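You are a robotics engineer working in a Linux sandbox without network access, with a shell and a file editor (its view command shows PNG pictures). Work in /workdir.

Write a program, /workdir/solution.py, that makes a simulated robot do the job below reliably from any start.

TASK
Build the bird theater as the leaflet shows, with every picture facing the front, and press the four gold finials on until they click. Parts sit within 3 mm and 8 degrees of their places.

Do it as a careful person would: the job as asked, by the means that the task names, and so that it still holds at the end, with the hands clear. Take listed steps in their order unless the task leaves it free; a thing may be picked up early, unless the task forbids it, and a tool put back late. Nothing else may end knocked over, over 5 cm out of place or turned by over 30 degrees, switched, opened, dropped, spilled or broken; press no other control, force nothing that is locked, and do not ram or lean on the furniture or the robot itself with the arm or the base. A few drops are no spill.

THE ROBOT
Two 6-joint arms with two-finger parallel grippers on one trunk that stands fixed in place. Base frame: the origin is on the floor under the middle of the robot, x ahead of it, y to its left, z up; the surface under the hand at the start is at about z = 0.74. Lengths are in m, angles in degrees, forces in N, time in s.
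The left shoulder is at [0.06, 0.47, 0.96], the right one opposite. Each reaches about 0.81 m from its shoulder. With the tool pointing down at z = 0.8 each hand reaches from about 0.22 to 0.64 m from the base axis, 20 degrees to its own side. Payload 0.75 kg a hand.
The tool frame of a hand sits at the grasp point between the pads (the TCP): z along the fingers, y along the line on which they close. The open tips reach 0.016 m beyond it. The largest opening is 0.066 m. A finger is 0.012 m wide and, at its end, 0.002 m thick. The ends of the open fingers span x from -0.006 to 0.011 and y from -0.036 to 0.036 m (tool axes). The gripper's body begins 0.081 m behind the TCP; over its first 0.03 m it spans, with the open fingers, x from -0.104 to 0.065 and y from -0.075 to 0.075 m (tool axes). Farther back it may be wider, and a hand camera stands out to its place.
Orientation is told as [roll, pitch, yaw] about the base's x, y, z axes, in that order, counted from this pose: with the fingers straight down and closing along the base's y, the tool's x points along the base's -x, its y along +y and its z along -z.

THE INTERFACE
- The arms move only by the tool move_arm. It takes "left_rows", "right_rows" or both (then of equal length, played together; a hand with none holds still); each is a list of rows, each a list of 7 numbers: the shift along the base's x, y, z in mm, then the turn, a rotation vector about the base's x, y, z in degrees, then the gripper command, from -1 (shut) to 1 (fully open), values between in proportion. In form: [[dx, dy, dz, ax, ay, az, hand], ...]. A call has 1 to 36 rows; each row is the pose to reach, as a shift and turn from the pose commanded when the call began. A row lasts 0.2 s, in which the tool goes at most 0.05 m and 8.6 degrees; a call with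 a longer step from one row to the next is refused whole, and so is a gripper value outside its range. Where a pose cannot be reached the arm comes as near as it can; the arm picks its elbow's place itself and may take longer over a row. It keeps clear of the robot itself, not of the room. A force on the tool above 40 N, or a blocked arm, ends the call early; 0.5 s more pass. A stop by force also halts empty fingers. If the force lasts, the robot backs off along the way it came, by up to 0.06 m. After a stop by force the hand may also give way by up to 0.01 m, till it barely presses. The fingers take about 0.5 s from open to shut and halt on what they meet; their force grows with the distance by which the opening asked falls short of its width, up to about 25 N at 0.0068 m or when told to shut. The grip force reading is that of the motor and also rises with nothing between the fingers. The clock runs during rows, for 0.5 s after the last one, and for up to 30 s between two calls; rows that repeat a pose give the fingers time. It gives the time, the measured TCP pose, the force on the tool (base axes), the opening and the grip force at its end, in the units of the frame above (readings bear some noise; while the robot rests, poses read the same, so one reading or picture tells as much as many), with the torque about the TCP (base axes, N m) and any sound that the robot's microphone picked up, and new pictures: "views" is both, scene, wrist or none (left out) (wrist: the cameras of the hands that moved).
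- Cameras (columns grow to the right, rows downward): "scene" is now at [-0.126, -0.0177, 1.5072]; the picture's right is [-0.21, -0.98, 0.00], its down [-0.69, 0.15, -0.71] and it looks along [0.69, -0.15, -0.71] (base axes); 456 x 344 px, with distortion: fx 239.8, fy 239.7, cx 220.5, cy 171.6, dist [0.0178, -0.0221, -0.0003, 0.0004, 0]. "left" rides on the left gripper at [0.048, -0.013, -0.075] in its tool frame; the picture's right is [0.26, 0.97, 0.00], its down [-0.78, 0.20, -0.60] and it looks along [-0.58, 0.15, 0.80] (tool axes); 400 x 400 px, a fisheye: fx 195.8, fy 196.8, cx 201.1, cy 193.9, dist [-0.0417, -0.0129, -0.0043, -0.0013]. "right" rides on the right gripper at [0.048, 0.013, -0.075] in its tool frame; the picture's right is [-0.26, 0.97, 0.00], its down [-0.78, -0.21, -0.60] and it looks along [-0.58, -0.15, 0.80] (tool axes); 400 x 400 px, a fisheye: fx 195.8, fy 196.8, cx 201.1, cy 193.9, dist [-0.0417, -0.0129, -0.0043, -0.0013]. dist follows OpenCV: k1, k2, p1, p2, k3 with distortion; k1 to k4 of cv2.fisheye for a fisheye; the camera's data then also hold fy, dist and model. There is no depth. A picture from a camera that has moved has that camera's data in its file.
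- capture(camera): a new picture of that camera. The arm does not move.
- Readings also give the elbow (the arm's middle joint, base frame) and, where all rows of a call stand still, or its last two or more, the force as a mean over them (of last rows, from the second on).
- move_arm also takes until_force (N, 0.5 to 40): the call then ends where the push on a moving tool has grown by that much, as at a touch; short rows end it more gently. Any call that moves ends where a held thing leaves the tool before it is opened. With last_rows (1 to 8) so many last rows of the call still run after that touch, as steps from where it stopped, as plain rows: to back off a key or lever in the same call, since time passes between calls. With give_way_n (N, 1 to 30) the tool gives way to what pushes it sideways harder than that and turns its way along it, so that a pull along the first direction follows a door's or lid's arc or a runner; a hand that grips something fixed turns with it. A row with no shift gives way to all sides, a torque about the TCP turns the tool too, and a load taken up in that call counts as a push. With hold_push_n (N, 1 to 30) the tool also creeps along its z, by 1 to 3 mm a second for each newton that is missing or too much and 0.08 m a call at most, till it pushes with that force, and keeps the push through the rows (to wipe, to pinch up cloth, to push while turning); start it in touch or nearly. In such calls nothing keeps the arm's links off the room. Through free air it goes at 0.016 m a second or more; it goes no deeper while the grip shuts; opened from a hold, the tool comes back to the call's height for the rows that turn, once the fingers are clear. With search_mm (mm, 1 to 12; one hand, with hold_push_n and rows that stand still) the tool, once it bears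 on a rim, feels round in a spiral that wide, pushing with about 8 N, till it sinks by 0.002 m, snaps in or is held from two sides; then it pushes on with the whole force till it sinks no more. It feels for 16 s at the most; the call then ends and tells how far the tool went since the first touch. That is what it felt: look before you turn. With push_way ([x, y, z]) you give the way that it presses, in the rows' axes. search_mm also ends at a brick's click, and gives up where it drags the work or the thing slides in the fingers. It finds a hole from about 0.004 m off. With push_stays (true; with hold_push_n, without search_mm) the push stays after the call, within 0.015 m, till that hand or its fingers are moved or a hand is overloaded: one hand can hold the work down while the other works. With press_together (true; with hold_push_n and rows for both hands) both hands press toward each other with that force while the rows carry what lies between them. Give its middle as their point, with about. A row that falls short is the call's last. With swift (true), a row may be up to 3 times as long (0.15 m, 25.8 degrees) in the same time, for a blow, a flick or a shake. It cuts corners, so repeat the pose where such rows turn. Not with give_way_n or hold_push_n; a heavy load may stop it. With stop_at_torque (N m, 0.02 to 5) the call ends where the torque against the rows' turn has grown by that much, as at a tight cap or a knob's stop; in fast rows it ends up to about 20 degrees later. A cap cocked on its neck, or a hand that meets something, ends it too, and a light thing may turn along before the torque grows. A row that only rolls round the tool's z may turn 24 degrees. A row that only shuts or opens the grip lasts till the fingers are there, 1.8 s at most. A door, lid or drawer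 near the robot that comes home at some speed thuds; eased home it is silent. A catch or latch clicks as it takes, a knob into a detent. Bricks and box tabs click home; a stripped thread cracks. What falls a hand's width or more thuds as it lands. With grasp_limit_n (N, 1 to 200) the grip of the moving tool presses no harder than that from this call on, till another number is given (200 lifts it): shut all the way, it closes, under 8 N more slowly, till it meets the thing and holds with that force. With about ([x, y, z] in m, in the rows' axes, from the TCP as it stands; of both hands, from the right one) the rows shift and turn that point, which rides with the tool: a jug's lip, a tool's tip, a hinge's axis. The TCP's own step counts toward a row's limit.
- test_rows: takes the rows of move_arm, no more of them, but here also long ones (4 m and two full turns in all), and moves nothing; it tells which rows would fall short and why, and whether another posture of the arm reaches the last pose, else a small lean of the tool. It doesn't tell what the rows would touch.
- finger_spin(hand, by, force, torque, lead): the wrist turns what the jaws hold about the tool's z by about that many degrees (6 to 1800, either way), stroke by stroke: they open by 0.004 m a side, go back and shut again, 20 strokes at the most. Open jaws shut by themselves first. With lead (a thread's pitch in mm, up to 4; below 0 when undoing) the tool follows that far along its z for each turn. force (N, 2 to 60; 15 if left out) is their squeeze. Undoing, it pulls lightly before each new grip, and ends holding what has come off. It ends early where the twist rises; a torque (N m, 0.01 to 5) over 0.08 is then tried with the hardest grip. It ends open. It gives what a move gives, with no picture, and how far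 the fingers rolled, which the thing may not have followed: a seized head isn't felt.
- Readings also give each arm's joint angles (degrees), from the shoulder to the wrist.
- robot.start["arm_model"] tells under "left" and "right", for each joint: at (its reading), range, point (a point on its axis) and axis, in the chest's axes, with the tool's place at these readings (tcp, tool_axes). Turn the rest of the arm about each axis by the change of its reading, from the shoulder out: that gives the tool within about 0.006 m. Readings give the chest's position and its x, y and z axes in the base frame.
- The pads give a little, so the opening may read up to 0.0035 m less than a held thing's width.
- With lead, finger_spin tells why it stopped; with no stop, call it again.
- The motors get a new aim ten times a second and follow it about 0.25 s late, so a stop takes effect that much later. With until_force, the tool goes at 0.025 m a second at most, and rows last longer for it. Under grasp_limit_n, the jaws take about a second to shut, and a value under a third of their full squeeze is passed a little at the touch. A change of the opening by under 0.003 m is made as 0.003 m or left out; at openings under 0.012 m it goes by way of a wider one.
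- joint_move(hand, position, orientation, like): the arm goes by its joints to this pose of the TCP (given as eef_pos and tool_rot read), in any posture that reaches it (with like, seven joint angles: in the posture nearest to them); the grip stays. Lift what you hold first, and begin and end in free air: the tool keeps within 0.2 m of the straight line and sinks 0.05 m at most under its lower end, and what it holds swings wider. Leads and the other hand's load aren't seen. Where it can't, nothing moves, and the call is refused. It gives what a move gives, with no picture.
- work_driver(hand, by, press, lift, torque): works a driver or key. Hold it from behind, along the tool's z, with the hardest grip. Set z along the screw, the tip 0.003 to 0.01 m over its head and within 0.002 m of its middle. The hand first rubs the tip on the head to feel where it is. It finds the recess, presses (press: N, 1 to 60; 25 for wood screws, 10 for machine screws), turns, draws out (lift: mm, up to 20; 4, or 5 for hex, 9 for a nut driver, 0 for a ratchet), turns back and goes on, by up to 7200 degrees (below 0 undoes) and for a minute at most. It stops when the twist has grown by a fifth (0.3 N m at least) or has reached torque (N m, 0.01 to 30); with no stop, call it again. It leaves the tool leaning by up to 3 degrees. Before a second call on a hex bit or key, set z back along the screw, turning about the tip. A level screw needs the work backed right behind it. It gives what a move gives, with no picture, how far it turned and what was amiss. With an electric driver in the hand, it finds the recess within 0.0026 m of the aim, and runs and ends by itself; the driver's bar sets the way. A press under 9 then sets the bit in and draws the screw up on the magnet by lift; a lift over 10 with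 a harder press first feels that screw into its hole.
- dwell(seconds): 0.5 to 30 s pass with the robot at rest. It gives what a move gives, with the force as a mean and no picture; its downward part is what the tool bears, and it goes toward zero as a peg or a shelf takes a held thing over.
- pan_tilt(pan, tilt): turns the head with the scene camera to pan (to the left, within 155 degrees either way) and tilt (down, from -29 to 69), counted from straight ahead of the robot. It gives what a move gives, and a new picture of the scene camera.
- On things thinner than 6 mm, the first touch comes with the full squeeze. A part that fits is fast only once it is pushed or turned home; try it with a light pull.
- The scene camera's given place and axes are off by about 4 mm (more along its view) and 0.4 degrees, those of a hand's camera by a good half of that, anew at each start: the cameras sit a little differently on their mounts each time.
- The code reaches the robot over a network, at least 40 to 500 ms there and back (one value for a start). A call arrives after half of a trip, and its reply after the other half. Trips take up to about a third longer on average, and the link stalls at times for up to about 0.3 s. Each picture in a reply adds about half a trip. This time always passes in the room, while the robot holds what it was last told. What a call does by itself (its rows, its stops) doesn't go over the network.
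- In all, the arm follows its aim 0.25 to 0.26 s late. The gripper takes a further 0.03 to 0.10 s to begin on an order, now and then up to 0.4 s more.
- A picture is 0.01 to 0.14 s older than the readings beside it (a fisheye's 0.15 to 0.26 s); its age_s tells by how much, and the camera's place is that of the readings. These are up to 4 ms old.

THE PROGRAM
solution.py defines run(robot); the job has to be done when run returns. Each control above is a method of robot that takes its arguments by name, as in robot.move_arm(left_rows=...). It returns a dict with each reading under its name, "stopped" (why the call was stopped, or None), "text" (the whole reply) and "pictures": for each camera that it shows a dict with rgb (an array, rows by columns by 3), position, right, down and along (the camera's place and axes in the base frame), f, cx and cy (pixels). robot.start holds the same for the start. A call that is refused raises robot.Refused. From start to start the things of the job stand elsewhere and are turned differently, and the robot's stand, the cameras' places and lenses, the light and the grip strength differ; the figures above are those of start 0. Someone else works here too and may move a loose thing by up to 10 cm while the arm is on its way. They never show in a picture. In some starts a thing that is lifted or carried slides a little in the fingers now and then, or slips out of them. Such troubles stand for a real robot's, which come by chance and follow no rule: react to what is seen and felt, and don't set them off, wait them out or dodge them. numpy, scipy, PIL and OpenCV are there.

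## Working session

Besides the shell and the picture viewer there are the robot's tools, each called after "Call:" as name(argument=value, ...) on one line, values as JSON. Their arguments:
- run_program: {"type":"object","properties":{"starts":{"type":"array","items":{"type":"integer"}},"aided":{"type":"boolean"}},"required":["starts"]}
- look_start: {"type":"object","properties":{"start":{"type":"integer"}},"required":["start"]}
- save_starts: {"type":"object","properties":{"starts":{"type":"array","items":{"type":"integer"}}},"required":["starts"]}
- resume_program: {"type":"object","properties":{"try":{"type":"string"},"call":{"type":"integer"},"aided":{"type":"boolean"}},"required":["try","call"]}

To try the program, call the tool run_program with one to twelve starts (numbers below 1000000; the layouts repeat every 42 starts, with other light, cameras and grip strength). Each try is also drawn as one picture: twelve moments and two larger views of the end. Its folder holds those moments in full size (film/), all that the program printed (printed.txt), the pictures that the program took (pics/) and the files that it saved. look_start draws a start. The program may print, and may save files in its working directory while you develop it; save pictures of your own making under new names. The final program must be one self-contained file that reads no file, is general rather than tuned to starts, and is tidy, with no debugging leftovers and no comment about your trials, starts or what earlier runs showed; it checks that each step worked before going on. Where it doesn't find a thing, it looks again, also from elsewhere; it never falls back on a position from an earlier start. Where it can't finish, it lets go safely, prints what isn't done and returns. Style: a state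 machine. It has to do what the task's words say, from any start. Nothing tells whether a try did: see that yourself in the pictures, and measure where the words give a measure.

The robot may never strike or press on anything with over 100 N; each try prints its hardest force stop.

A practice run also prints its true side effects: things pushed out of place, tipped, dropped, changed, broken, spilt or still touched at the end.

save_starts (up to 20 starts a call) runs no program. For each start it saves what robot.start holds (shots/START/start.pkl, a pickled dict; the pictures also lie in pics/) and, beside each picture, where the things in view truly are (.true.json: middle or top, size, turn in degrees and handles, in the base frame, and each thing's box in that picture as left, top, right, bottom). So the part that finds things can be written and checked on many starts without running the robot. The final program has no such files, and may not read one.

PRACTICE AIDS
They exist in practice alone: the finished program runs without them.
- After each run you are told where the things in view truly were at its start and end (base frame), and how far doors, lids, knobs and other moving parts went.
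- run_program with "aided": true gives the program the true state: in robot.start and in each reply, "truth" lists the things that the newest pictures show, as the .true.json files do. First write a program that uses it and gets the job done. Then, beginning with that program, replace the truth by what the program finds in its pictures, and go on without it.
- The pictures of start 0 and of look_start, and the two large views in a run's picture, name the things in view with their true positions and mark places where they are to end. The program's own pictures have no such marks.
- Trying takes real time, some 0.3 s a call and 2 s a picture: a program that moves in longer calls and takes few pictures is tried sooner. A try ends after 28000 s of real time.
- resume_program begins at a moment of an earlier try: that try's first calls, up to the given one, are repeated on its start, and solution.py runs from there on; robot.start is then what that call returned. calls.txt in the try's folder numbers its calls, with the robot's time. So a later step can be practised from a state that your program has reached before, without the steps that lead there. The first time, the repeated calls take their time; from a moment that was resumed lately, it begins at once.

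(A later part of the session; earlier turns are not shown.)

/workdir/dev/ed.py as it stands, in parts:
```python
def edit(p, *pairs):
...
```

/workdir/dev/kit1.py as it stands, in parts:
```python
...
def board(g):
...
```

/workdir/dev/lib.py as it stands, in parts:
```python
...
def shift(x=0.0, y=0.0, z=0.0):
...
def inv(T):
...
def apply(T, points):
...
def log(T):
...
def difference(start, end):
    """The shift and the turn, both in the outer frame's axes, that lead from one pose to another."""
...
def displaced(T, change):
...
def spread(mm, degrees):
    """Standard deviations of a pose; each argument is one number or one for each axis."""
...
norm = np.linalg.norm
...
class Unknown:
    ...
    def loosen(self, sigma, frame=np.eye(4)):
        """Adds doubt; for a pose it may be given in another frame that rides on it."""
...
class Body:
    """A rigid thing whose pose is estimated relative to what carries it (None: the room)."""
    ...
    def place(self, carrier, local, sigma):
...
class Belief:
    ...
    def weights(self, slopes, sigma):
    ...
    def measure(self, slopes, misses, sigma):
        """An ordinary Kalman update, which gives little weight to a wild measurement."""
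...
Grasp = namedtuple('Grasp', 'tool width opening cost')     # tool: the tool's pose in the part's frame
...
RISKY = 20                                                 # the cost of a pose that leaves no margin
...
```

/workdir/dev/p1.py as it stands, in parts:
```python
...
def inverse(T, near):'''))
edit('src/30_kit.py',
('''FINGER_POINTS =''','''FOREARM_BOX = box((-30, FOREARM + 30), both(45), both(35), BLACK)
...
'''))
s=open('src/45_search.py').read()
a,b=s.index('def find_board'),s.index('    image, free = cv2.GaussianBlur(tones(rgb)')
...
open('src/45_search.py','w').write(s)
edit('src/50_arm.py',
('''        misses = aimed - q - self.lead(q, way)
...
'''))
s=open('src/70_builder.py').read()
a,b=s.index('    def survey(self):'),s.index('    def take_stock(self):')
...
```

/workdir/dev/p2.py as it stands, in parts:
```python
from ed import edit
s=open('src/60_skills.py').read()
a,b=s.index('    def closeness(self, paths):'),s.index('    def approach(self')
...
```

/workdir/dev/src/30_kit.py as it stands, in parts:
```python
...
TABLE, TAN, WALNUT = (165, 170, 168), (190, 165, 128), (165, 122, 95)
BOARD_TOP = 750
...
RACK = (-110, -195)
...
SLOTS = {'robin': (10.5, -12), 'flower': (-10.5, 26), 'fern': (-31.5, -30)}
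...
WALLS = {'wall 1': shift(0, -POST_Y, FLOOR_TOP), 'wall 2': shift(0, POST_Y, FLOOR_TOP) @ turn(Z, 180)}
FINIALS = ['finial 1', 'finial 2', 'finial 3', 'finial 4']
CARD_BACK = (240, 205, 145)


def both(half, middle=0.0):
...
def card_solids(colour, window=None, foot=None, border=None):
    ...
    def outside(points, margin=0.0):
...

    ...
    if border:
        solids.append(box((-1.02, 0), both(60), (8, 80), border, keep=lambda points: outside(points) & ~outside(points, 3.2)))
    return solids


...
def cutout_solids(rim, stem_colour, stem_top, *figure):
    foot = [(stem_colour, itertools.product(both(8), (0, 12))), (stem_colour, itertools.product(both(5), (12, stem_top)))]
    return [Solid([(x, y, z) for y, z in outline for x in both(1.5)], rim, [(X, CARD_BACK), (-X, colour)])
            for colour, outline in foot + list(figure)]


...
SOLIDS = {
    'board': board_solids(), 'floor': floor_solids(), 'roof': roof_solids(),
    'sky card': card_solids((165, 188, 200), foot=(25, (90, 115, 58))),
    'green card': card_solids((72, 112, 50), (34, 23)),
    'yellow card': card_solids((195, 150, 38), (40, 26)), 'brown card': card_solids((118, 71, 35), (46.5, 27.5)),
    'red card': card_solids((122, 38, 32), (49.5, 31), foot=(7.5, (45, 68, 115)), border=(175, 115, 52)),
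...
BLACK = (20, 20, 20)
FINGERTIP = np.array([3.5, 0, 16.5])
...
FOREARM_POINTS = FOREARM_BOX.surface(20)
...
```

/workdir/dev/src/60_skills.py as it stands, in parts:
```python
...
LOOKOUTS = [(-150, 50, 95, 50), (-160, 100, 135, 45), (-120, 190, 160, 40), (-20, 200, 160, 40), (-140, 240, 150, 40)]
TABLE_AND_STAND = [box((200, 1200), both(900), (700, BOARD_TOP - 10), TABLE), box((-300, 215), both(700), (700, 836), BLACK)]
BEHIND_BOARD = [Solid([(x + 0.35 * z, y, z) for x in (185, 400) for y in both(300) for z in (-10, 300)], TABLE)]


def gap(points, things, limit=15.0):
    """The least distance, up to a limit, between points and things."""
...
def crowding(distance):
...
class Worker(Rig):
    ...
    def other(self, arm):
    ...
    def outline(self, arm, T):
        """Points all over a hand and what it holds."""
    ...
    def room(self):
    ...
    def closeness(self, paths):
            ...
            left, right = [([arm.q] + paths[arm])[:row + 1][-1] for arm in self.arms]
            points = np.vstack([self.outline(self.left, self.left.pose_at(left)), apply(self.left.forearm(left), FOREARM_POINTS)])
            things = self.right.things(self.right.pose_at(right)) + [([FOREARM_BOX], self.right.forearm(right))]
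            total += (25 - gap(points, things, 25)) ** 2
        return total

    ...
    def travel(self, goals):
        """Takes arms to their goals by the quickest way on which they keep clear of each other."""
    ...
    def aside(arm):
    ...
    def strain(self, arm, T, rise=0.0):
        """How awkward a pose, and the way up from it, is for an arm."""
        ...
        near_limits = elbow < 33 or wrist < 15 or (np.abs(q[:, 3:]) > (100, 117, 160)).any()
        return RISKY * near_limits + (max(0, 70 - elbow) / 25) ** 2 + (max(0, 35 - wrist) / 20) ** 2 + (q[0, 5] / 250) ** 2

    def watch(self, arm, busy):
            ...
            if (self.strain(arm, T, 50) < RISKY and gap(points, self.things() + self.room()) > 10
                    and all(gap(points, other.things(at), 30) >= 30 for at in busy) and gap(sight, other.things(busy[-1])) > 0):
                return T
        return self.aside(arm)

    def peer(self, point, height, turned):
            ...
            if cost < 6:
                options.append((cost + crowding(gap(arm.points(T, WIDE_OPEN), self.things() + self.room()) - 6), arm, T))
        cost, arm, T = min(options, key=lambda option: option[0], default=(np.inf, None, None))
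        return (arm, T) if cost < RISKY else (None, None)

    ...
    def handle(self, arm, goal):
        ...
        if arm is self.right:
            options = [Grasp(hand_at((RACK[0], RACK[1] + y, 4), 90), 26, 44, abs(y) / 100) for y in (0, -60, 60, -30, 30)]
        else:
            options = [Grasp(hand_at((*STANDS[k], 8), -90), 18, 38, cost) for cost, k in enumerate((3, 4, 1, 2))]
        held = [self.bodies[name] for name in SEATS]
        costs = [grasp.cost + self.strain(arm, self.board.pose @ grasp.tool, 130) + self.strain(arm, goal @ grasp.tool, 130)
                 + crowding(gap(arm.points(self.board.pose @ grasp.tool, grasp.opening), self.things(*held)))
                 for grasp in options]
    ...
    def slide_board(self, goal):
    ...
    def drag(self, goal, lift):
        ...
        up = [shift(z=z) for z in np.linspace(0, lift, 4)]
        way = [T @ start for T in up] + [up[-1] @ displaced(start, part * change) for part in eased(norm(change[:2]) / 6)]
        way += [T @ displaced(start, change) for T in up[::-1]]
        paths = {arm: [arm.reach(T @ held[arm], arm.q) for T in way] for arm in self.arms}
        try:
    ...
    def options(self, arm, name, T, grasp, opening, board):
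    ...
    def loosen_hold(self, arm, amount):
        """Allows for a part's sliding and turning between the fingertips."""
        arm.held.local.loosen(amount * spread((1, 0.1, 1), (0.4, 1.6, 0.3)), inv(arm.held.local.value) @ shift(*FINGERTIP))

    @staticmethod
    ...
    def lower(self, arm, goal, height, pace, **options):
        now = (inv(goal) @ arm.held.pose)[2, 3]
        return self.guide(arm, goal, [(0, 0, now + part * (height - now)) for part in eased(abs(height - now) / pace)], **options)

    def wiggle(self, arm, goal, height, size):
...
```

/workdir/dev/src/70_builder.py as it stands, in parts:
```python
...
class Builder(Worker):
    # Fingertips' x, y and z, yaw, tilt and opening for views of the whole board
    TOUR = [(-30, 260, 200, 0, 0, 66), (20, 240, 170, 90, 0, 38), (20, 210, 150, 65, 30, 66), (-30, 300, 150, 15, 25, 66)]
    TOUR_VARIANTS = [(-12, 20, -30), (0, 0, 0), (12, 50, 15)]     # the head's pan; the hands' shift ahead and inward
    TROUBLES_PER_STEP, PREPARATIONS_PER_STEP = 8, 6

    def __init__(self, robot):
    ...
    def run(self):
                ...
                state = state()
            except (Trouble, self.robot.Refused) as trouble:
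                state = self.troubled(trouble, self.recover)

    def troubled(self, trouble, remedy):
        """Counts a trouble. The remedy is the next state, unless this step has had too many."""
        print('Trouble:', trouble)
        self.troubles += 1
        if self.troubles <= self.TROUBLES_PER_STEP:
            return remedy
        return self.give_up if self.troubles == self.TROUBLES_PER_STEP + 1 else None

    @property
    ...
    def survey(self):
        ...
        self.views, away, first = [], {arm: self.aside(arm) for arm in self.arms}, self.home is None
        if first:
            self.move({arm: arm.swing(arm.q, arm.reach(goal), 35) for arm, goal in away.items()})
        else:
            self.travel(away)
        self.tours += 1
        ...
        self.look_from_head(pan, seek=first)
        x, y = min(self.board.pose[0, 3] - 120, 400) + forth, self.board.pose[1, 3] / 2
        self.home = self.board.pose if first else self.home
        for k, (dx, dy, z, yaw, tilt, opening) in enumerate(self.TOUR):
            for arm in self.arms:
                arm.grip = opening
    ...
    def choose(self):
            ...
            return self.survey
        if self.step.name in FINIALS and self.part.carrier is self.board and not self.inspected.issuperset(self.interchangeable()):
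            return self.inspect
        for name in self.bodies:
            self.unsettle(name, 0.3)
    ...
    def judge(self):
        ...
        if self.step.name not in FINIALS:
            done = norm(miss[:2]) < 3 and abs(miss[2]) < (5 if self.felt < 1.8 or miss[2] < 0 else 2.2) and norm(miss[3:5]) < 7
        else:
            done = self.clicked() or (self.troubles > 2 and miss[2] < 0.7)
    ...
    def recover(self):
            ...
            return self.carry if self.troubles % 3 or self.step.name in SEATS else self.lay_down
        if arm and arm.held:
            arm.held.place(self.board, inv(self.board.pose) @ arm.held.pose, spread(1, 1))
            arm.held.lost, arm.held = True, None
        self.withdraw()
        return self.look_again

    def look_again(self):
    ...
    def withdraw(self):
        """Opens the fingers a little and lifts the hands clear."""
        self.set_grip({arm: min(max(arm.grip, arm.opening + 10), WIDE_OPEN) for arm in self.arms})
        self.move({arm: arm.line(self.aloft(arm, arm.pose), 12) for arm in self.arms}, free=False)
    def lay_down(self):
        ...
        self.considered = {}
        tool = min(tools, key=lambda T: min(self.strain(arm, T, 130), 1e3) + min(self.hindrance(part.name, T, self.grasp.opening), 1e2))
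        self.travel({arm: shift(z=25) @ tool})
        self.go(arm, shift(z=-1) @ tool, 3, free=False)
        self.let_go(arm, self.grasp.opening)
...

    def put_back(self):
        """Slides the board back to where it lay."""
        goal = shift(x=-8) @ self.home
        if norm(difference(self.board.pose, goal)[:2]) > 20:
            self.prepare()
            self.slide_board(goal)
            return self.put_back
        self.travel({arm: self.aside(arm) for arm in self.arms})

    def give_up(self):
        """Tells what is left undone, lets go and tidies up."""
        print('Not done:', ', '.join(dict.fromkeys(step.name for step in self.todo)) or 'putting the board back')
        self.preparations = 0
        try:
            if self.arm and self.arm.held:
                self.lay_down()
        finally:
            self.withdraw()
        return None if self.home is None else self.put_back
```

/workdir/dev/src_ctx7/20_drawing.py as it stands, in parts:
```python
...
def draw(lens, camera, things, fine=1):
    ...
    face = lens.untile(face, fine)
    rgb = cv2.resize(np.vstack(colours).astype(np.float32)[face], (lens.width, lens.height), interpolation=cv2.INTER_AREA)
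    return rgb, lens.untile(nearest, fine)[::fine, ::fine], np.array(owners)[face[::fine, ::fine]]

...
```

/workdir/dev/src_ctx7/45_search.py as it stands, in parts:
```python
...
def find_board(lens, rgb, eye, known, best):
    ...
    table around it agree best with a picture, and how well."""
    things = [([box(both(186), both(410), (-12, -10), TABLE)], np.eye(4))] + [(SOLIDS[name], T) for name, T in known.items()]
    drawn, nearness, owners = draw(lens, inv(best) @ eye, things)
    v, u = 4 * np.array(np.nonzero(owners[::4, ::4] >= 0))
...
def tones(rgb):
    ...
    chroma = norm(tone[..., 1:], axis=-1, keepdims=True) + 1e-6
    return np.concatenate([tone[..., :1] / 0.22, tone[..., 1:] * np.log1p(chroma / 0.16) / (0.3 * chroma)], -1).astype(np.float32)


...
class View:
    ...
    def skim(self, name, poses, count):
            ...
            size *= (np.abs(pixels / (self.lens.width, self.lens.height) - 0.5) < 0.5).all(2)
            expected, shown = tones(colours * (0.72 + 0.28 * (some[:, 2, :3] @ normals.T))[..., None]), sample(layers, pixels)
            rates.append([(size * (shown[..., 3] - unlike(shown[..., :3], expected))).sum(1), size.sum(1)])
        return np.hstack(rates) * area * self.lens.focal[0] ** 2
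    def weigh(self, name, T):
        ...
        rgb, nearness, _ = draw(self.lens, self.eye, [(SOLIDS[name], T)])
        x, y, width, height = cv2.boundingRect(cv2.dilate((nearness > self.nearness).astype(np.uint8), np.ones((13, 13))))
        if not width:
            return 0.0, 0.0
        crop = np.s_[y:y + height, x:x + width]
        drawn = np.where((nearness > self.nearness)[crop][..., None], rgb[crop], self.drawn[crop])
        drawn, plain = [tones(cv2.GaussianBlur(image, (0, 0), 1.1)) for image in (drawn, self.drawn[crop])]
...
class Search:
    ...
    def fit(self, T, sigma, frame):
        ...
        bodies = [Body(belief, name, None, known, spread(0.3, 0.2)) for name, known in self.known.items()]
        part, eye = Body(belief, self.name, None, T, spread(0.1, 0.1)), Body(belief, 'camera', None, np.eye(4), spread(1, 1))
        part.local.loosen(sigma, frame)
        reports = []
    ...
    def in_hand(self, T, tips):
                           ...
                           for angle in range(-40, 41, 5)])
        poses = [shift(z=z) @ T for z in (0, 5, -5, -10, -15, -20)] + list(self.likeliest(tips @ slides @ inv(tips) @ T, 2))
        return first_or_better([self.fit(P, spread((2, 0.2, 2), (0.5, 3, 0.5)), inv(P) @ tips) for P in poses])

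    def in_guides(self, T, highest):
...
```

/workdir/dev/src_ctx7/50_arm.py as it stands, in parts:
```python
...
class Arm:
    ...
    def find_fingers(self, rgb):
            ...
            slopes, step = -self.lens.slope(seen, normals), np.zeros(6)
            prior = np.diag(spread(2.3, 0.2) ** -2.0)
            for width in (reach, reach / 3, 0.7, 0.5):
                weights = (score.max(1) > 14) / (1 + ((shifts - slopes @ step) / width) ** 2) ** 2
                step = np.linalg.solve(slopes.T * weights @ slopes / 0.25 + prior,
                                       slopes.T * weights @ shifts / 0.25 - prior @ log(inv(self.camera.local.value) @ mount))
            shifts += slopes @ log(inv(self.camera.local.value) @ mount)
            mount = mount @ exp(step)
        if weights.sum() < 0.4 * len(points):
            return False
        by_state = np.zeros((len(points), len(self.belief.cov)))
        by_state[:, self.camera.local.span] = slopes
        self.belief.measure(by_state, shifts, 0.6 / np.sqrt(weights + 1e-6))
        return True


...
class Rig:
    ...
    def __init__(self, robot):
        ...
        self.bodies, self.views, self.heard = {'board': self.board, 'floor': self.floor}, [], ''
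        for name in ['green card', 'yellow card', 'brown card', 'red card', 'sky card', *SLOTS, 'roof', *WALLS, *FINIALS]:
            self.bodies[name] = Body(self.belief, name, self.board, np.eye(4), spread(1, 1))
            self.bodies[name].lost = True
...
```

```bash
cd /workdir/dev; export OMP_NUM_THREADS=1; python3 - <<'E'
from ed import edit
edit('src/20_drawing.py',('''    rgb = cv2.resize(np.vstack(colours).astype(np.float32)[face], (lens.width, lens.height), interpolation=cv2.INTER_AREA)
''','''    rgb = np.vstack(colours).astype(np.float32)[face]
    rgb = cv2.resize(rgb, (lens.width, lens.height), interpolation=cv2.INTER_AREA)
'''))
edit('src/30_kit.py',('''        solids.append(box((-1.02, 0), both(60), (8, 80), border, keep=lambda points: outside(points) & ~outside(points, 3.2)))
''','''        solids.append(box((-1.02, 0), both(60), (8, 80), border, keep=lambda at: outside(at) & ~outside(at, 3.2)))
'''),('''    foot = [(stem_colour, itertools.product(both(8), (0, 12))), (stem_colour, itertools.product(both(5), (12, stem_top)))]
''','''    foot = [(stem_colour, itertools.product(both(half), zs)) for half, zs in ((8, (0, 12)), (5, (12, stem_top)))]
'''))
edit('src/45_search.py',('''    things = [([box(both(186), both(410), (-12, -10), TABLE)], np.eye(4))] + [(SOLIDS[name], T) for name, T in known.items()]
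''','''    table = [box(both(186), both(410), (-12, -10), TABLE)]
    things = [(table, np.eye(4))] + [(SOLIDS[name], T) for name, T in known.items()]
'''),('''    return np.concatenate([tone[..., :1] / 0.22, tone[..., 1:] * np.log1p(chroma / 0.16) / (0.3 * chroma)], -1).astype(np.float32)
''','''    hue = tone[..., 1:] * np.log1p(chroma / 0.16) / (0.3 * chroma)
    return np.concatenate([tone[..., :1] / 0.22, hue], -1).astype(np.float32)
'''),('''            expected, shown = tones(colours * (0.72 + 0.28 * (some[:, 2, :3] @ normals.T))[..., None]), sample(layers, pixels)
''','''            expected = tones(colours * (0.72 + 0.28 * (some[:, 2, :3] @ normals.T))[..., None])
            shown = sample(layers, pixels)
'''),('''        x, y, width, height = cv2.boundingRect(cv2.dilate((nearness > self.nearness).astype(np.uint8), np.ones((13, 13))))
''','''        shows = nearness > self.nearness
        x, y, width, height = cv2.boundingRect(cv2.dilate(shows.astype(np.uint8), np.ones((13, 13))))
'''),('''np.where((nearness > self.nearness)[crop][..., None]''','''np.where(shows[crop][..., None]'''),
('''        part, eye = Body(belief, self.name, None, T, spread(0.1, 0.1)), Body(belief, 'camera', None, np.eye(4), spread(1, 1))
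''','''        part = Body(belief, self.name, None, T, spread(0.1, 0.1))
        eye = Body(belief, 'camera', None, np.eye(4), spread(1, 1))
'''),('''        poses = [shift(z=z) @ T for z in (0, 5, -5, -10, -15, -20)] + list(self.likeliest(tips @ slides @ inv(tips) @ T, 2))
''','''        poses = [shift(z=z) @ T for z in (0, 5, -5, -10, -15, -20)]
        poses += list(self.likeliest(tips @ slides @ inv(tips) @ T, 2))
'''))
edit('src/50_arm.py',('''            prior = np.diag(spread(2.3, 0.2) ** -2.0)
''','''            prior, moved = np.diag(spread(2.3, 0.2) ** -2.0), log(inv(self.camera.local.value) @ mount)
'''),('''slopes.T * weights @ shifts / 0.25 - prior @ log(inv(self.camera.local.value) @ mount))
            shifts += slopes @ log(inv(self.camera.local.value) @ mount)
''','''slopes.T * weights @ shifts / 0.25 - prior @ moved)
            shifts += slopes @ moved
'''),('''        for name in ['green card', 'yellow card', 'brown card', 'red card', 'sky card', *SLOTS, 'roof', *WALLS, *FINIALS]:
''','''        for name in PARTS:
'''),('''        if weights.sum() < 0.4 * len(points):
            return False
        by_state = np.zeros((len(points), len(self.belief.cov)))
        by_state[:, self.camera.local.span] = slopes
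        self.belief.measure(by_state, shifts, 0.6 / np.sqrt(weights + 1e-6))
        return True
''','''        if weights.sum() >= 0.4 * len(points):
            by_state = np.zeros((len(points), len(self.belief.cov)))
            by_state[:, self.camera.local.span] = slopes
            self.belief.measure(by_state, shifts, 0.6 / np.sqrt(weights + 1e-6))
'''))
edit('src/30_kit.py',('''CARD_BACK = (240, 205, 145)
''','''PARTS = ['green card', 'yellow card', 'brown card', 'red card', 'sky card', *SLOTS, 'roof', *WALLS, *FINIALS]
CARD_BACK = (240, 205, 145)
'''))
edit('src/60_skills.py',('''TABLE_AND_STAND = [box((200, 1200), both(900), (700, BOARD_TOP - 10), TABLE), box((-300, 215), both(700), (700, 836), BLACK)]
''','''TABLE_AND_STAND = [box((200, 1200), both(900), (700, BOARD_TOP - 10), TABLE),
                   box((-300, 215), both(700), (700, 836), BLACK)]
'''),('''            points = np.vstack([self.outline(self.left, self.left.pose_at(left)), apply(self.left.forearm(left), FOREARM_POINTS)])
''','''            points = np.vstack([self.outline(self.left, self.left.pose_at(left)),
                                apply(self.left.forearm(left), FOREARM_POINTS)])
'''),('''        return RISKY * near_limits + (max(0, 70 - elbow) / 25) ** 2 + (max(0, 35 - wrist) / 20) ** 2 + (q[0, 5] / 250) ** 2
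''','''        return RISKY * near_limits + norm([max(0, 70 - elbow) / 25, max(0, 35 - wrist) / 20, q[0, 5] / 250]) ** 2
'''),('''                    and all(gap(points, other.things(at), 30) >= 30 for at in busy) and gap(sight, other.things(busy[-1])) > 0):
''','''                    and all(gap(points, other.things(at), 30) >= 30 for at in busy)
                    and gap(sight, other.things(busy[-1])) > 0):
'''),('''                options.append((cost + crowding(gap(arm.points(T, WIDE_OPEN), self.things() + self.room()) - 6), arm, T))
''','''                cost += crowding(gap(arm.points(T, WIDE_OPEN), self.things() + self.room()) - 6)
                options.append((cost, arm, T))
'''),('''            options = [Grasp(hand_at((RACK[0], RACK[1] + y, 4), 90), 26, 44, abs(y) / 100) for y in (0, -60, 60, -30, 30)]
''','''            options = [Grasp(shift(*RACK) @ hand_at((0, y, 4), 90), 26, 44, abs(y) / 100) for y in (0, -60, 60, -30, 30)]
'''.replace("shift(*RACK) @ hand_at((0, y, 4), 90), 26, 44, abs(y) / 100) for y in (0, -60, 60, -30, 30)]","hand_at((RACK[0], RACK[1] + y, 4), 90), 26, 44, abs(y) / 100)\n                       for y in (0, -60, 60, -30, 30)]")),
('''        costs = [grasp.cost + self.strain(arm, self.board.pose @ grasp.tool, 130) + self.strain(arm, goal @ grasp.tool, 130)
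''','''        costs = [grasp.cost + sum(self.strain(arm, T @ grasp.tool, 130) for T in (self.board.pose, goal))
'''),('''        way = [T @ start for T in up] + [up[-1] @ displaced(start, part * change) for part in eased(norm(change[:2]) / 6)]
''','''        way = [T @ start for T in up]
        way += [up[-1] @ displaced(start, part * change) for part in eased(norm(change[:2]) / 6)]
'''),('''        arm.held.local.loosen(amount * spread((1, 0.1, 1), (0.4, 1.6, 0.3)), inv(arm.held.local.value) @ shift(*FINGERTIP))
''','''        held = arm.held.local
        held.loosen(amount * spread((1, 0.1, 1), (0.4, 1.6, 0.3)), inv(held.value) @ shift(*FINGERTIP))
'''),('''        return self.guide(arm, goal, [(0, 0, now + part * (height - now)) for part in eased(abs(height - now) / pace)], **options)
''','''        offsets = [(0, 0, now + part * (height - now)) for part in eased(abs(height - now) / pace)]
        return self.guide(arm, goal, offsets, **options)
'''))
edit('src/70_builder.py',('''    TOUR = [(-30, 260, 200, 0, 0, 66), (20, 240, 170, 90, 0, 38), (20, 210, 150, 65, 30, 66), (-30, 300, 150, 15, 25, 66)]
''','''    TOUR = [(-30, 260, 200, 0, 0, 66), (20, 240, 170, 90, 0, 38),
            (20, 210, 150, 65, 30, 66), (-30, 300, 150, 15, 25, 66)]
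'''),('''        if self.step.name in FINIALS and self.part.carrier is self.board and not self.inspected.issuperset(self.interchangeable()):
            return self.inspect
''','''        loose_finial = self.step.name in FINIALS and self.part.carrier is self.board
        if loose_finial and not self.inspected.issuperset(self.interchangeable()):
            return self.inspect
'''),('''            done = norm(miss[:2]) < 3 and abs(miss[2]) < (5 if self.felt < 1.8 or miss[2] < 0 else 2.2) and norm(miss[3:5]) < 7
''','''            leeway = 5 if self.felt < 1.8 or miss[2] < 0 else 2.2
            done = norm(miss[:2]) < 3 and abs(miss[2]) < leeway and norm(miss[3:5]) < 7
'''),('''        tool = min(tools, key=lambda T: min(self.strain(arm, T, 130), 1e3) + min(self.hindrance(part.name, T, self.grasp.opening), 1e2))
''','''        tool = min(tools, key=lambda T: min(self.strain(arm, T, 130), 1e3)
                   + min(self.hindrance(part.name, T, self.grasp.opening), 1e2))
'''),('''            except (Trouble, self.robot.Refused) as trouble:
                state = self.troubled(trouble, self.recover)
''','''            except Exception as trouble:     # whatever it is, the hands must not be left where they are
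                state = self.troubled(trouble, self.recover)
        undone = [step.name for step in self.todo if step.entry] + ['putting the board back'] * self.board_astray()
        print('Not done: ' + ', '.join(undone) if undone else 'The theater is built.')
'''),('''        """Counts a trouble. The remedy is the next state, unless this step has had too many."""
        print('Trouble:', trouble)
        self.troubles += 1
        if self.troubles <= self.TROUBLES_PER_STEP:
            return remedy
        return self.give_up if self.troubles == self.TROUBLES_PER_STEP + 1 else None
''','''        """Counts a trouble. The remedy is the next state, unless this step has had too many."""
        print('Trouble:', trouble)
        self.troubles += 1
        if self.troubles <= self.TROUBLES_PER_STEP:
            return remedy
        return self.give_up if self.troubles <= self.TROUBLES_PER_STEP + self.TRIES_TO_TIDY_UP else None
'''),('''    TROUBLES_PER_STEP, PREPARATIONS_PER_STEP = 8, 6
''','''    TROUBLES_PER_STEP, PREPARATIONS_PER_STEP, TRIES_TO_TIDY_UP = 8, 6, 3
'''),('''    def put_back(self):
        """Slides the board back to where it lay."""
        goal = shift(x=-8) @ self.home
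        if norm(difference(self.board.pose, goal)[:2]) > 20:
            self.prepare()
            self.slide_board(goal)
            return self.put_back
        self.travel({arm: self.aside(arm) for arm in self.arms})

    def give_up(self):
        """Tells what is left undone, lets go and tidies up."""
        print('Not done:', ', '.join(dict.fromkeys(step.name for step in self.todo)) or 'putting the board back')
        self.preparations = 0
        try:
            if self.arm and self.arm.held:
                self.lay_down()
        finally:
            self.withdraw()
        return None if self.home is None else self.put_back
''','''    def board_astray(self):
        return self.home is not None and bool(norm(difference(self.board.pose, self.home)[:2]) > 25)

    def put_back(self):
        """Slides the board back, to a little short of where it lay, and takes the hands away."""
        if self.board_astray():
            self.prepare()
            self.slide_board(shift(x=-8) @ self.home)
            return self.put_back
        self.travel({arm: self.aside(arm) for arm in self.arms})

    def give_up(self):
        """Lays down what is held, and tidies up."""
        self.preparations = 0
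        if self.arm and self.arm.held and self.holds(self.arm, self.grasp.width):
            self.lay_down()
        self.drop_hold()
        self.withdraw()
        return self.put_back


def run(robot):
    Builder(robot).run()
'''),('''        if arm and arm.held:
            arm.held.place(self.board, inv(self.board.pose) @ arm.held.pose, spread(1, 1))
            arm.held.lost, arm.held = True, None
        self.withdraw()
        return self.look_again
''','''        self.withdraw()
        return self.look_again
'''),('''        self.drop_hold()
''',''),('''        """Opens the fingers a little and lifts the hands clear."""
''','''        """Opens the fingers a little and lifts the hands clear. What was thought to be in them is lost."""
        for arm in self.arms:
            if arm.held:
                arm.held.place(self.board, inv(self.board.pose) @ arm.held.pose, spread(1, 1))
                arm.held.lost, arm.held = True, None
'''),('''        x, y = min(self.board.pose[0, 3] - 120, 400) + forth, self.board.pose[1, 3] / 2
        self.home = self.board.pose if first else self.home
''','''        if first:
            self.home = self.board.pose     # roughly; the hands' cameras tell it better
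        x, y = min(self.board.pose[0, 3] - 120, 400) + forth, self.board.pose[1, 3] / 2
'''),('''        self.home = self.board.pose if first else self.home
        return self.take_stock
''','''        if first:
            self.home = self.board.pose
        return self.take_stock
'''))
E
awk 'length>120{print FILENAME":"FNR": "$0}' src/*.py; tail -75 src/70_builder.py | head -52
```

```text
        self.go(arm, shift(z=-1.5) @ top, 1.5, free=False)
        self.bear_down(arm, 31)
        self.go(arm, shift(z=35) @ top, 8, free=False)
        arm.grip = WIDE_OPEN
        if not self.clicked():
            raise Trouble('the %s has not clicked' % self.step.name)
        return self.check

    # --- after a trouble, and at the end ---
    def recover(self):
        """Finds out where the part has got to, and goes on from there."""
        arm = self.arm
        if arm and arm.held and self.clicked():
            return self.release
        if arm and arm.held and self.holds(arm, self.grasp.width):
            self.go(arm, self.aloft(arm, arm.pose), 8, free=False)
            self.unsettle('floor', 5)
            return self.carry if self.troubles % 3 or self.step.name in SEATS else self.lay_down
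        self.withdraw()
        return self.look_again

    def look_again(self):
        """Forgets a planned detour and the place of the part."""
        self.todo = [step for step in self.todo if step.entry]
        if self.todo:
            if self.part.carrier is self.floor and not self.part.lost and self.troubles < 3:
                return self.check
            self.part.lost = True
        return self.survey

    def withdraw(self):
        """Opens the fingers a little and lifts the hands clear. What was thought to be in them is lost."""
        for arm in self.arms:
            if arm.held:
                arm.held.place(self.board, inv(self.board.pose) @ arm.held.pose, spread(1, 1))
                arm.held.lost, arm.held = True, None
        self.set_grip({arm: min(max(arm.grip, arm.opening + 10), WIDE_OPEN) for arm in self.arms})
        self.move({arm: arm.line(self.aloft(arm, arm.pose), 12) for arm in self.arms}, free=False)

    def lay_down(self):
        """Puts the held part on a free place of the board, upright or lying as suits the way it is held."""
        arm, part = self.arm, self.part
        place = self.free_places(part.name)[0]
        rests = [resting(part.name, np.eye(4))] if part.name in SEATS else [rest for rest, _ in RESTS[part.name]]
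        tools = [place @ turn(Z, yaw) @ rest @ inv(part.local.value) for rest in rests for yaw in range(0, 360, 30)]
        self.considered = {}
        tool = min(tools, key=lambda T: min(self.strain(arm, T, 130), 1e3)
                   + min(self.hindrance(part.name, T, self.grasp.opening), 1e2))
        self.travel({arm: shift(z=25) @ tool})
        self.go(arm, shift(z=-1) @ tool, 3, free=False)
        self.let_go(arm, self.grasp.opening)
        return self.look_again
```

```bash
cd /workdir/dev && ls src && wc -l src/*.py && cat mk
```

```text
10_geometry.py
20_drawing.py
30_kit.py
40_belief.py
45_search.py
50_arm.py
55_jobs.py
60_skills.py
70_builder.py
   135 src/10_geometry.py
   232 src/20_drawing.py
   126 src/30_kit.py
   140 src/40_belief.py
   225 src/45_search.py
   341 src/50_arm.py
    36 src/55_jobs.py
   362 src/60_skills.py
   409 src/70_builder.py
  2006 total
#!/bin/bash
# mk [experiment files]: builds /workdir/solution.py with the harness, and dev/lib.py for offline use
cd /workdir/dev; cat src/*.py harness.py > lib.py; cat lib.py "$@" > ../solution.py; python3 -m py_compile ../solution.py
```

```bash
cd /workdir/dev && cat src/70_builder.py
```

```text
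# ---------------------------------------------------------------------------------------------
# The state machine: each state is a method that returns the next one
# ---------------------------------------------------------------------------------------------
class Builder(Worker):
    # Fingertips' x, y and z, yaw, tilt and opening for views of the whole board
    TOUR = [(-30, 260, 200, 0, 0, 66), (20, 240, 170, 90, 0, 38),
            (20, 210, 150, 65, 30, 66), (-30, 300, 150, 15, 25, 66)]
    TOUR_VARIANTS = [(-12, 20, -30), (0, 0, 0), (12, 50, 15)]     # the head's pan; the hands' shift ahead and inward
    TROUBLES_PER_STEP, PREPARATIONS_PER_STEP, TRIES_TO_TIDY_UP = 8, 6, 3

    def __init__(self, robot):
        super().__init__(robot)
        self.todo, self.troubles, self.preparations, self.tours = list(LEAFLET), 0, 0, 0
        self.arm = self.grasp = self.turned = None
        self.inspected, self.felt = set(), np.inf

    def run(self):
        state = self.survey
        while state:
            try:
                state = state()
            except Exception as trouble:     # whatever it is, the hands must not be left where they are
                state = self.troubled(trouble, self.recover)
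        undone = [step.name for step in self.todo if step.entry] + ['putting the board back'] * self.board_astray()
        print('Not done: ' + ', '.join(undone) if undone else 'The theater is built.')

    def troubled(self, trouble, remedy):
        """Counts a trouble. The remedy is the next state, unless this step has had too many."""
        print('Trouble:', trouble)
        self.troubles += 1
        if self.troubles <= self.TROUBLES_PER_STEP:
            return remedy
        return self.give_up if self.troubles <= self.TROUBLES_PER_STEP + self.TRIES_TO_TIDY_UP else None

    @property
    def step(self):
        return self.todo[0]

    @property
    def part(self):
        return self.bodies[self.step.name]

    @property
    def goal(self):
        return self.floor.pose @ self.step.goal

    # --- finding things ---
    def survey(self):
        """Looks over the whole board with all three cameras, which also calibrates arms and cameras."""
        self.views, away, first = [], {arm: self.aside(arm) for arm in self.arms}, self.home is None
        if first:
            self.move({arm: arm.swing(arm.q, arm.reach(goal), 35) for arm, goal in away.items()})
        else:
            self.travel(away)
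        self.tours += 1
        pan, forth, inward = self.TOUR_VARIANTS[self.tours % len(self.TOUR_VARIANTS)]
        self.look_from_head(pan, seek=first)
        if first:
            self.home = self.board.pose     # roughly; the hands' cameras tell it better
        x, y = min(self.board.pose[0, 3] - 120, 400) + forth, self.board.pose[1, 3] / 2
        for k, (dx, dy, z, yaw, tilt, opening) in enumerate(self.TOUR):
            for arm in self.arms:
                arm.grip = opening
            self.travel({arm: hand_at((x + dx, y + arm.sign * (dy - inward), BOARD_TOP + z), -arm.sign * yaw, tilt)
                         for arm in self.arms})
            for arm in self.arms:
                rgb = self.picture(arm)
                if first and k < 2:
                    arm.find_fingers(rgb)
                self.look(arm, rgb)
        if first:
            self.home = self.board.pose
        return self.take_stock

    def take_stock(self):
        """Finds the parts that are not where they were, or whose places are not known, in the pictures at hand."""
        for name, body in self.bodies.items():
            if body.carrier is self.board and body is not self.floor and not body.lost:
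                body.lost = self.search(name).weigh(body.local.value).presence < 0
        if self.todo and self.part.lost and self.find_in_theater(0.45):
            return self.judge
        missing = [name for name, body in self.bodies.items() if body.lost and not self.find(name)]
        if missing and self.todo and (self.troubles < 2 or self.part_missing()):
            raise Trouble('not found: ' + ', '.join(missing))
        return self.choose

    def find(self, name, reach=None):
        """Searches the pictures for a part, all over the board or near where it was."""
        part = self.bodies[name]
        middle = apply(inv(self.board.pose) @ part.pose, MIDDLES[name])
        found = self.search(name).on_board(*([both(reach, value) for value in middle[:2]] if reach else []))
        part.lost = found.presence < PRESENT
        if not part.lost:
            part.place(self.board, found.pose, spread(0.1, 0.1))
            self.unsettle(name, 1.5)
            self.inspected.discard(name)
        return not part.lost

    def inspect(self):
        """Looks from close by how the finials lie."""
        self.views, names = [], [name for name in self.interchangeable() if name not in self.inspected]
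        for name, turned in zip(names * 2 if len(names) == 1 else names, (-30, 40, -30, 40)):
            arm, T = self.peer(apply(self.bodies[name].pose, MIDDLES[name]), 45, turned)
            if arm:
                arm.grip = WIDE_OPEN
                self.travel({arm: T})
                self.look(arm)
        if self.views and not all([self.find(name, 25) or self.find(name) for name in names]):
            raise Trouble('a finial is gone')
        self.inspected.update(names)
        return self.choose

    def look_afresh(self, *arms):
        self.views = []
        return [self.look(arm) for arm in arms]

    def confirm(self, least):
        """Looks at the part, and checks by its edges and colours that it is where it is thought to be."""
        self.unsettle(self.step.name)
        part, (report,) = self.part, self.look_afresh(self.arm)
        presence = self.search(part.name).weigh(inv(self.board.pose) @ part.pose).presence
        if agreement([report[part.name]], presence) < least:
            raise Trouble('the %s is not where it was' % part.name)

    def check_hold(self, doubt):
        """Looks with both hands' cameras how the part hangs in the fingers, where it may have slid."""
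        arm, part = self.arm, self.part
        for _ in range(3):
            self.loosen_hold(arm, doubt)
            self.look_afresh(self.other(arm), arm)
            tool, points = inv(self.board.pose) @ arm.pose, SKINS[part.name][0]
            fit = self.search(part.name).in_hand(tool @ part.local.value, tool @ shift(*FINGERTIP))
            if norm(apply(fit.pose, points) - apply(tool @ part.local.value, points), axis=1).mean() < 2.5:
                break
            part.place(arm, inv(tool) @ fit.pose, spread(0.3, 0.6))
        if fit.score < (0.17 if self.troubles else 0.3) or not self.holds(arm, self.grasp.width):
            raise Trouble('the %s is not held as it should be' % part.name)

    def find_in_theater(self, least):
        """Searches the pictures for the part at and above its goal."""
        floor = self.floor.local.value
        fit = self.search(self.step.name).in_guides(floor @ self.step.goal, min(self.step.entry, 25))
        if fit.score >= least:
            self.part.place(self.floor, inv(floor) @ fit.pose, spread(0.4, 0.5))
        return fit.score >= least

    # --- planning ---
    def interchangeable(self):
        """The parts that would do for the next step."""
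        if not self.step.entry or self.part.carrier is self.floor:
            return [self.step.name]
        return [step.name for step in self.todo if SOLIDS[step.name] is SOLIDS[self.step.name]]

    def part_missing(self):
        return any(self.bodies[name].lost for name in self.interchangeable())

    def prepare(self):
        """Counts the moves that only make a step possible, so that they cannot go on for ever."""
        self.preparations += 1
        if self.preparations > self.PREPARATIONS_PER_STEP:
            raise Trouble('things do not come to lie as they should')

    def choose(self):
        """Picks the part, the arm, the grasp and the place of the board for the next step."""
        self.considered = {}
        if not self.todo:
            return self.put_back
        if self.part_missing():
            return self.survey
        loose_finial = self.step.name in FINIALS and self.part.carrier is self.board
        if loose_finial and not self.inspected.issuperset(self.interchangeable()):
            return self.inspect
        for name in self.bodies:
            self.unsettle(name, 0.3)
        plan = Plan(RISKY * (1 if self.troubles < 3 else 3), None, None, None)
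        for name in self.interchangeable():
            better = self.plan(name, self.bodies[name].pose, self.goal, plan.cost)
            if better.arm:
                plan = better
                self.swap(name)
        if plan.cost > 5 and self.step.entry and self.detour(plan.cost - 2):
            self.prepare()
            return self.choose
        if not plan.arm:
            raise Trouble('there is no way to move the %s' % self.step.name)
        if plan.board is not None:
            self.prepare()
            self.slide_board(plan.board)
            self.inspected.clear()
            return self.choose
        self.arm, self.grasp = plan.arm, plan.grasp
        return self.fetch

    def swap(self, name):
        other = {name: self.step.name, self.step.name: name}
        self.todo = [step._replace(name=other.get(step.name, step.name)) for step in self.todo]

    def detour(self, limit):
        """Adds a step that lays the part down in a handier way, if that costs less than the limit."""
        for name in self.interchangeable():
            if name in SEATS:
                continue
            place, best = self.free_places(name)[0], None
            for T in [place @ turn(Z, yaw) @ rest for rest, turns in RESTS[name] for yaw in range(0, 360, 30)[:turns]]:
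                onward = self.plan(name, T, self.goal, min(limit, 5))
                there = onward.arm and self.plan(name, self.bodies[name].pose, T, limit - onward.cost)
                if there and there.arm:
                    limit, best = onward.cost + there.cost - 1e-6, Step(name, inv(self.floor.pose) @ T, 0)
            if best:
                self.swap(name)
                self.todo.insert(0, best)
                return True
        return False

    # --- putting a part in ---
    def fetch(self):
        """Takes the part, looking at it on the way down."""
        arm, part, grasp = self.arm, self.part, self.grasp

        def above(height):
            return shift(z=height) @ self.stance(part) @ grasp.tool

        tall = apply(part.pose, SKINS[part.name][0])[:, 2].max() - apply(above(0), FINGERTIP)[2]
        self.find_turn(inv(grasp.tool))
        arm.grip = grasp.opening
        self.approach(arm, above(tall + 40), above(0), self.goal @ self.turned @ grasp.tool)
        self.confirm(0.35 if self.troubles else 0.45)
        self.go(arm, above(tall + 6), 10)
        self.confirm(0.3)
        self.settle(arm, above(tall + 6), within=4, tries=3)
        self.go(arm, above(0), 5, until_force=BUMP)
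        self.settle(arm, above(0), within=1.5, tries=3)
        self.heard, self.felt = '', np.inf
        self.take(arm, part, grasp)
        self.lift(arm)
        return self.carry

    def find_turn(self, held):
        """Chooses among the goal's like poses for a part that is held so."""
        grasp, self.considered = self.grasp._replace(tool=inv(held)), {}
        cost, self.turned = self.options(self.arm, self.step.name, self.goal, grasp, grasp.width + 12, self.board.pose)
        if cost == np.inf:
            raise Trouble('the %s cannot be set in as it is held' % self.step.name)

    def over(self, height):
        """The tool's pose at which the held part is so high over its goal."""
        return shift(z=height) @ self.goal @ self.turned @ inv(self.part.local.value)

    def carry(self):
        """Brings the part over its place."""
        self.find_turn(self.part.local.value)
        self.approach(self.arm, self.over(self.step.entry + 25), self.over(0))
        self.unsettle('board')
        self.check_hold(2)
        return self.engage if self.step.entry else self.set_down

    def set_down(self):
        """Lays the part on the board."""
        self.go(self.arm, self.over(7), 6)
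        self.lower(self.arm, self.goal @ self.turned, -1, 1.5)
        self.let_go(self.arm, self.grasp.width + 10)
        self.inspected.discard(self.todo.pop(0).name)
        return self.choose

    def engage(self):
        """Lines the part up and feels it into its slot, into its grooves or onto its posts."""
        arm, part, entry = self.arm, self.part, self.step.entry
        for attempt in range(4):
            self.go(arm, self.over(entry + 6), 6, free=not attempt)
            self.check_hold(0.5 + attempt)
            if self.settle(arm, self.over(entry + 5), part.local.value[:3, 3], 0.9, FINE, 3) > 3:
                continue
            goal = self.goal @ self.turned
            if self.lower(arm, goal, entry - 2.5, 1.5) > entry - 1.8:
                self.wiggle(arm, goal, entry - 2.5, 3.2 + 0.6 * attempt)
            if self.lower(arm, goal, entry - 7, 1.5, hold=True) < entry - 3.5 or self.clicked():
                return self.seat
        raise Trouble('the %s does not go in' % part.name)

    def seat(self):
        """Lowers the part to its seat. If it stops short, it is not let go but put in anew."""
        self.felt = self.slide_home(self.arm, self.goal @ self.turned, self.step.entry - 7)
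        if self.felt > 4 + 1.5 * self.troubles and not self.clicked():
            raise Trouble('the %s stops short of its seat' % self.step.name)
        if self.step.name in FINIALS:
            self.bear_down(self.arm, 11)
        return self.release

    def release(self):
        self.let_go(self.arm, max(14, self.grasp.width + 10))
        return self.check

    def check(self):
        """Looks where the part has come to rest."""
        self.part.place(self.floor, self.step.goal, spread(1, 1.5))
        self.unsettle('board')
        self.look_afresh(self.other(self.arm), self.arm)
        if not self.find_in_theater(0.25):
            self.part.lost = True
            raise Trouble('the %s is not in its place' % self.step.name)
        return self.judge

    def judge(self):
        """Ticks the step off if the part sits in its place; if not, it is pressed on or put in anew.
        In the theater's shade a height is seen less well than it was felt."""
        middle = shift(*MIDDLES[self.step.name])
        miss = log(inv(self.step.goal @ middle) @ self.part.local.value @ middle) / spread(1, 1)
        if self.step.name not in FINIALS:
            leeway = 5 if self.felt < 1.8 or miss[2] < 0 else 2.2
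            done = norm(miss[:2]) < 3 and abs(miss[2]) < leeway and norm(miss[3:5]) < 7
        else:
            done = self.clicked() or (self.troubles > 2 and miss[2] < 0.7)
            if not done and miss[2] < 6:
                return self.press
        if done:
            self.todo.pop(0)
            self.troubles = self.preparations = 0
            return self.choose
        return self.troubled('the %s does not sit right' % self.step.name, self.choose)

    def press(self):
        """Presses the finial down with the shut fingertips until it clicks."""
        arm, self.considered = self.arm, {}
        options = [(*self.options(arm, self.step.name, self.goal, grasp, 0, self.board.pose), grasp)
                   for grasp in grasps((0, 0, FINIAL_LENGTH + 1), [0], (0, 15, 30), 0, 0)]
        cost, turned, grasp = min(options, key=lambda option: option[0] + option[2].cost)
        if cost == np.inf:
            raise Trouble('the %s is out of reach' % self.step.name)
        arm.grip, top = 0, self.goal @ turned @ grasp.tool
        self.approach(arm, shift(z=20) @ top, top)
        self.look_afresh(self.other(arm), arm)
        top = self.goal @ turned @ grasp.tool
        self.go(arm, shift(z=4) @ top, 6)
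        self.settle(arm, shift(z=4) @ top, within=0.7, weights=FINE)
        self.go(arm, shift(z=-1.5) @ top, 1.5, free=False)
        self.bear_down(arm, 31)
        self.go(arm, shift(z=35) @ top, 8, free=False)
        arm.grip = WIDE_OPEN
        if not self.clicked():
            raise Trouble('the %s has not clicked' % self.step.name)
        return self.check

    # --- after a trouble, and at the end ---
    def recover(self):
        """Finds out where the part has got to, and goes on from there."""
        arm = self.arm
        if arm and arm.held and self.clicked():
            return self.release
        if arm and arm.held and self.holds(arm, self.grasp.width):
            self.go(arm, self.aloft(arm, arm.pose), 8, free=False)
            self.unsettle('floor', 5)
            return self.carry if self.troubles % 3 or self.step.name in SEATS else self.lay_down
        self.withdraw()
        return self.look_again

    def look_again(self):
        """Forgets a planned detour and the place of the part."""
        self.todo = [step for step in self.todo if step.entry]
        if self.todo:
            if self.part.carrier is self.floor and not self.part.lost and self.troubles < 3:
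                return self.check
            self.part.lost = True
        return self.survey

    def withdraw(self):
        """Opens the fingers a little and lifts the hands clear. What was thought to be in them is lost."""
        for arm in self.arms:
            if arm.held:
                arm.held.place(self.board, inv(self.board.pose) @ arm.held.pose, spread(1, 1))
                arm.held.lost, arm.held = True, None
        self.set_grip({arm: min(max(arm.grip, arm.opening + 10), WIDE_OPEN) for arm in self.arms})
        self.move({arm: arm.line(self.aloft(arm, arm.pose), 12) for arm in self.arms}, free=False)

    def lay_down(self):
        """Puts the held part on a free place of the board, upright or lying as suits the way it is held."""
        arm, part = self.arm, self.part
        place = self.free_places(part.name)[0]
        rests = [resting(part.name, np.eye(4))] if part.name in SEATS else [rest for rest, _ in RESTS[part.name]]
        tools = [place @ turn(Z, yaw) @ rest @ inv(part.local.value) for rest in rests for yaw in range(0, 360, 30)]
        self.considered = {}
        tool = min(tools, key=lambda T: min(self.strain(arm, T, 130), 1e3)
                   + min(self.hindrance(part.name, T, self.grasp.opening), 1e2))
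        self.travel({arm: shift(z=25) @ tool})
        self.go(arm, shift(z=-1) @ tool, 3, free=False)
        self.let_go(arm, self.grasp.opening)
        return self.look_again

    def board_astray(self):
        return self.home is not None and bool(norm(difference(self.board.pose, self.home)[:2]) > 25)

    def put_back(self):
        """Slides the board back, to a little short of where it lay, and takes the hands away."""
        if self.board_astray():
            self.prepare()
            self.slide_board(shift(x=-8) @ self.home)
            return self.put_back
        self.travel({arm: self.aside(arm) for arm in self.arms})

    def give_up(self):
        """Lays down what is held, and tidies up."""
        self.preparations = 0
        if self.arm and self.arm.held and self.holds(self.arm, self.grasp.width):
            self.lay_down()
        self.withdraw()
        return self.put_back


def run(robot):
    Builder(robot).run()
```

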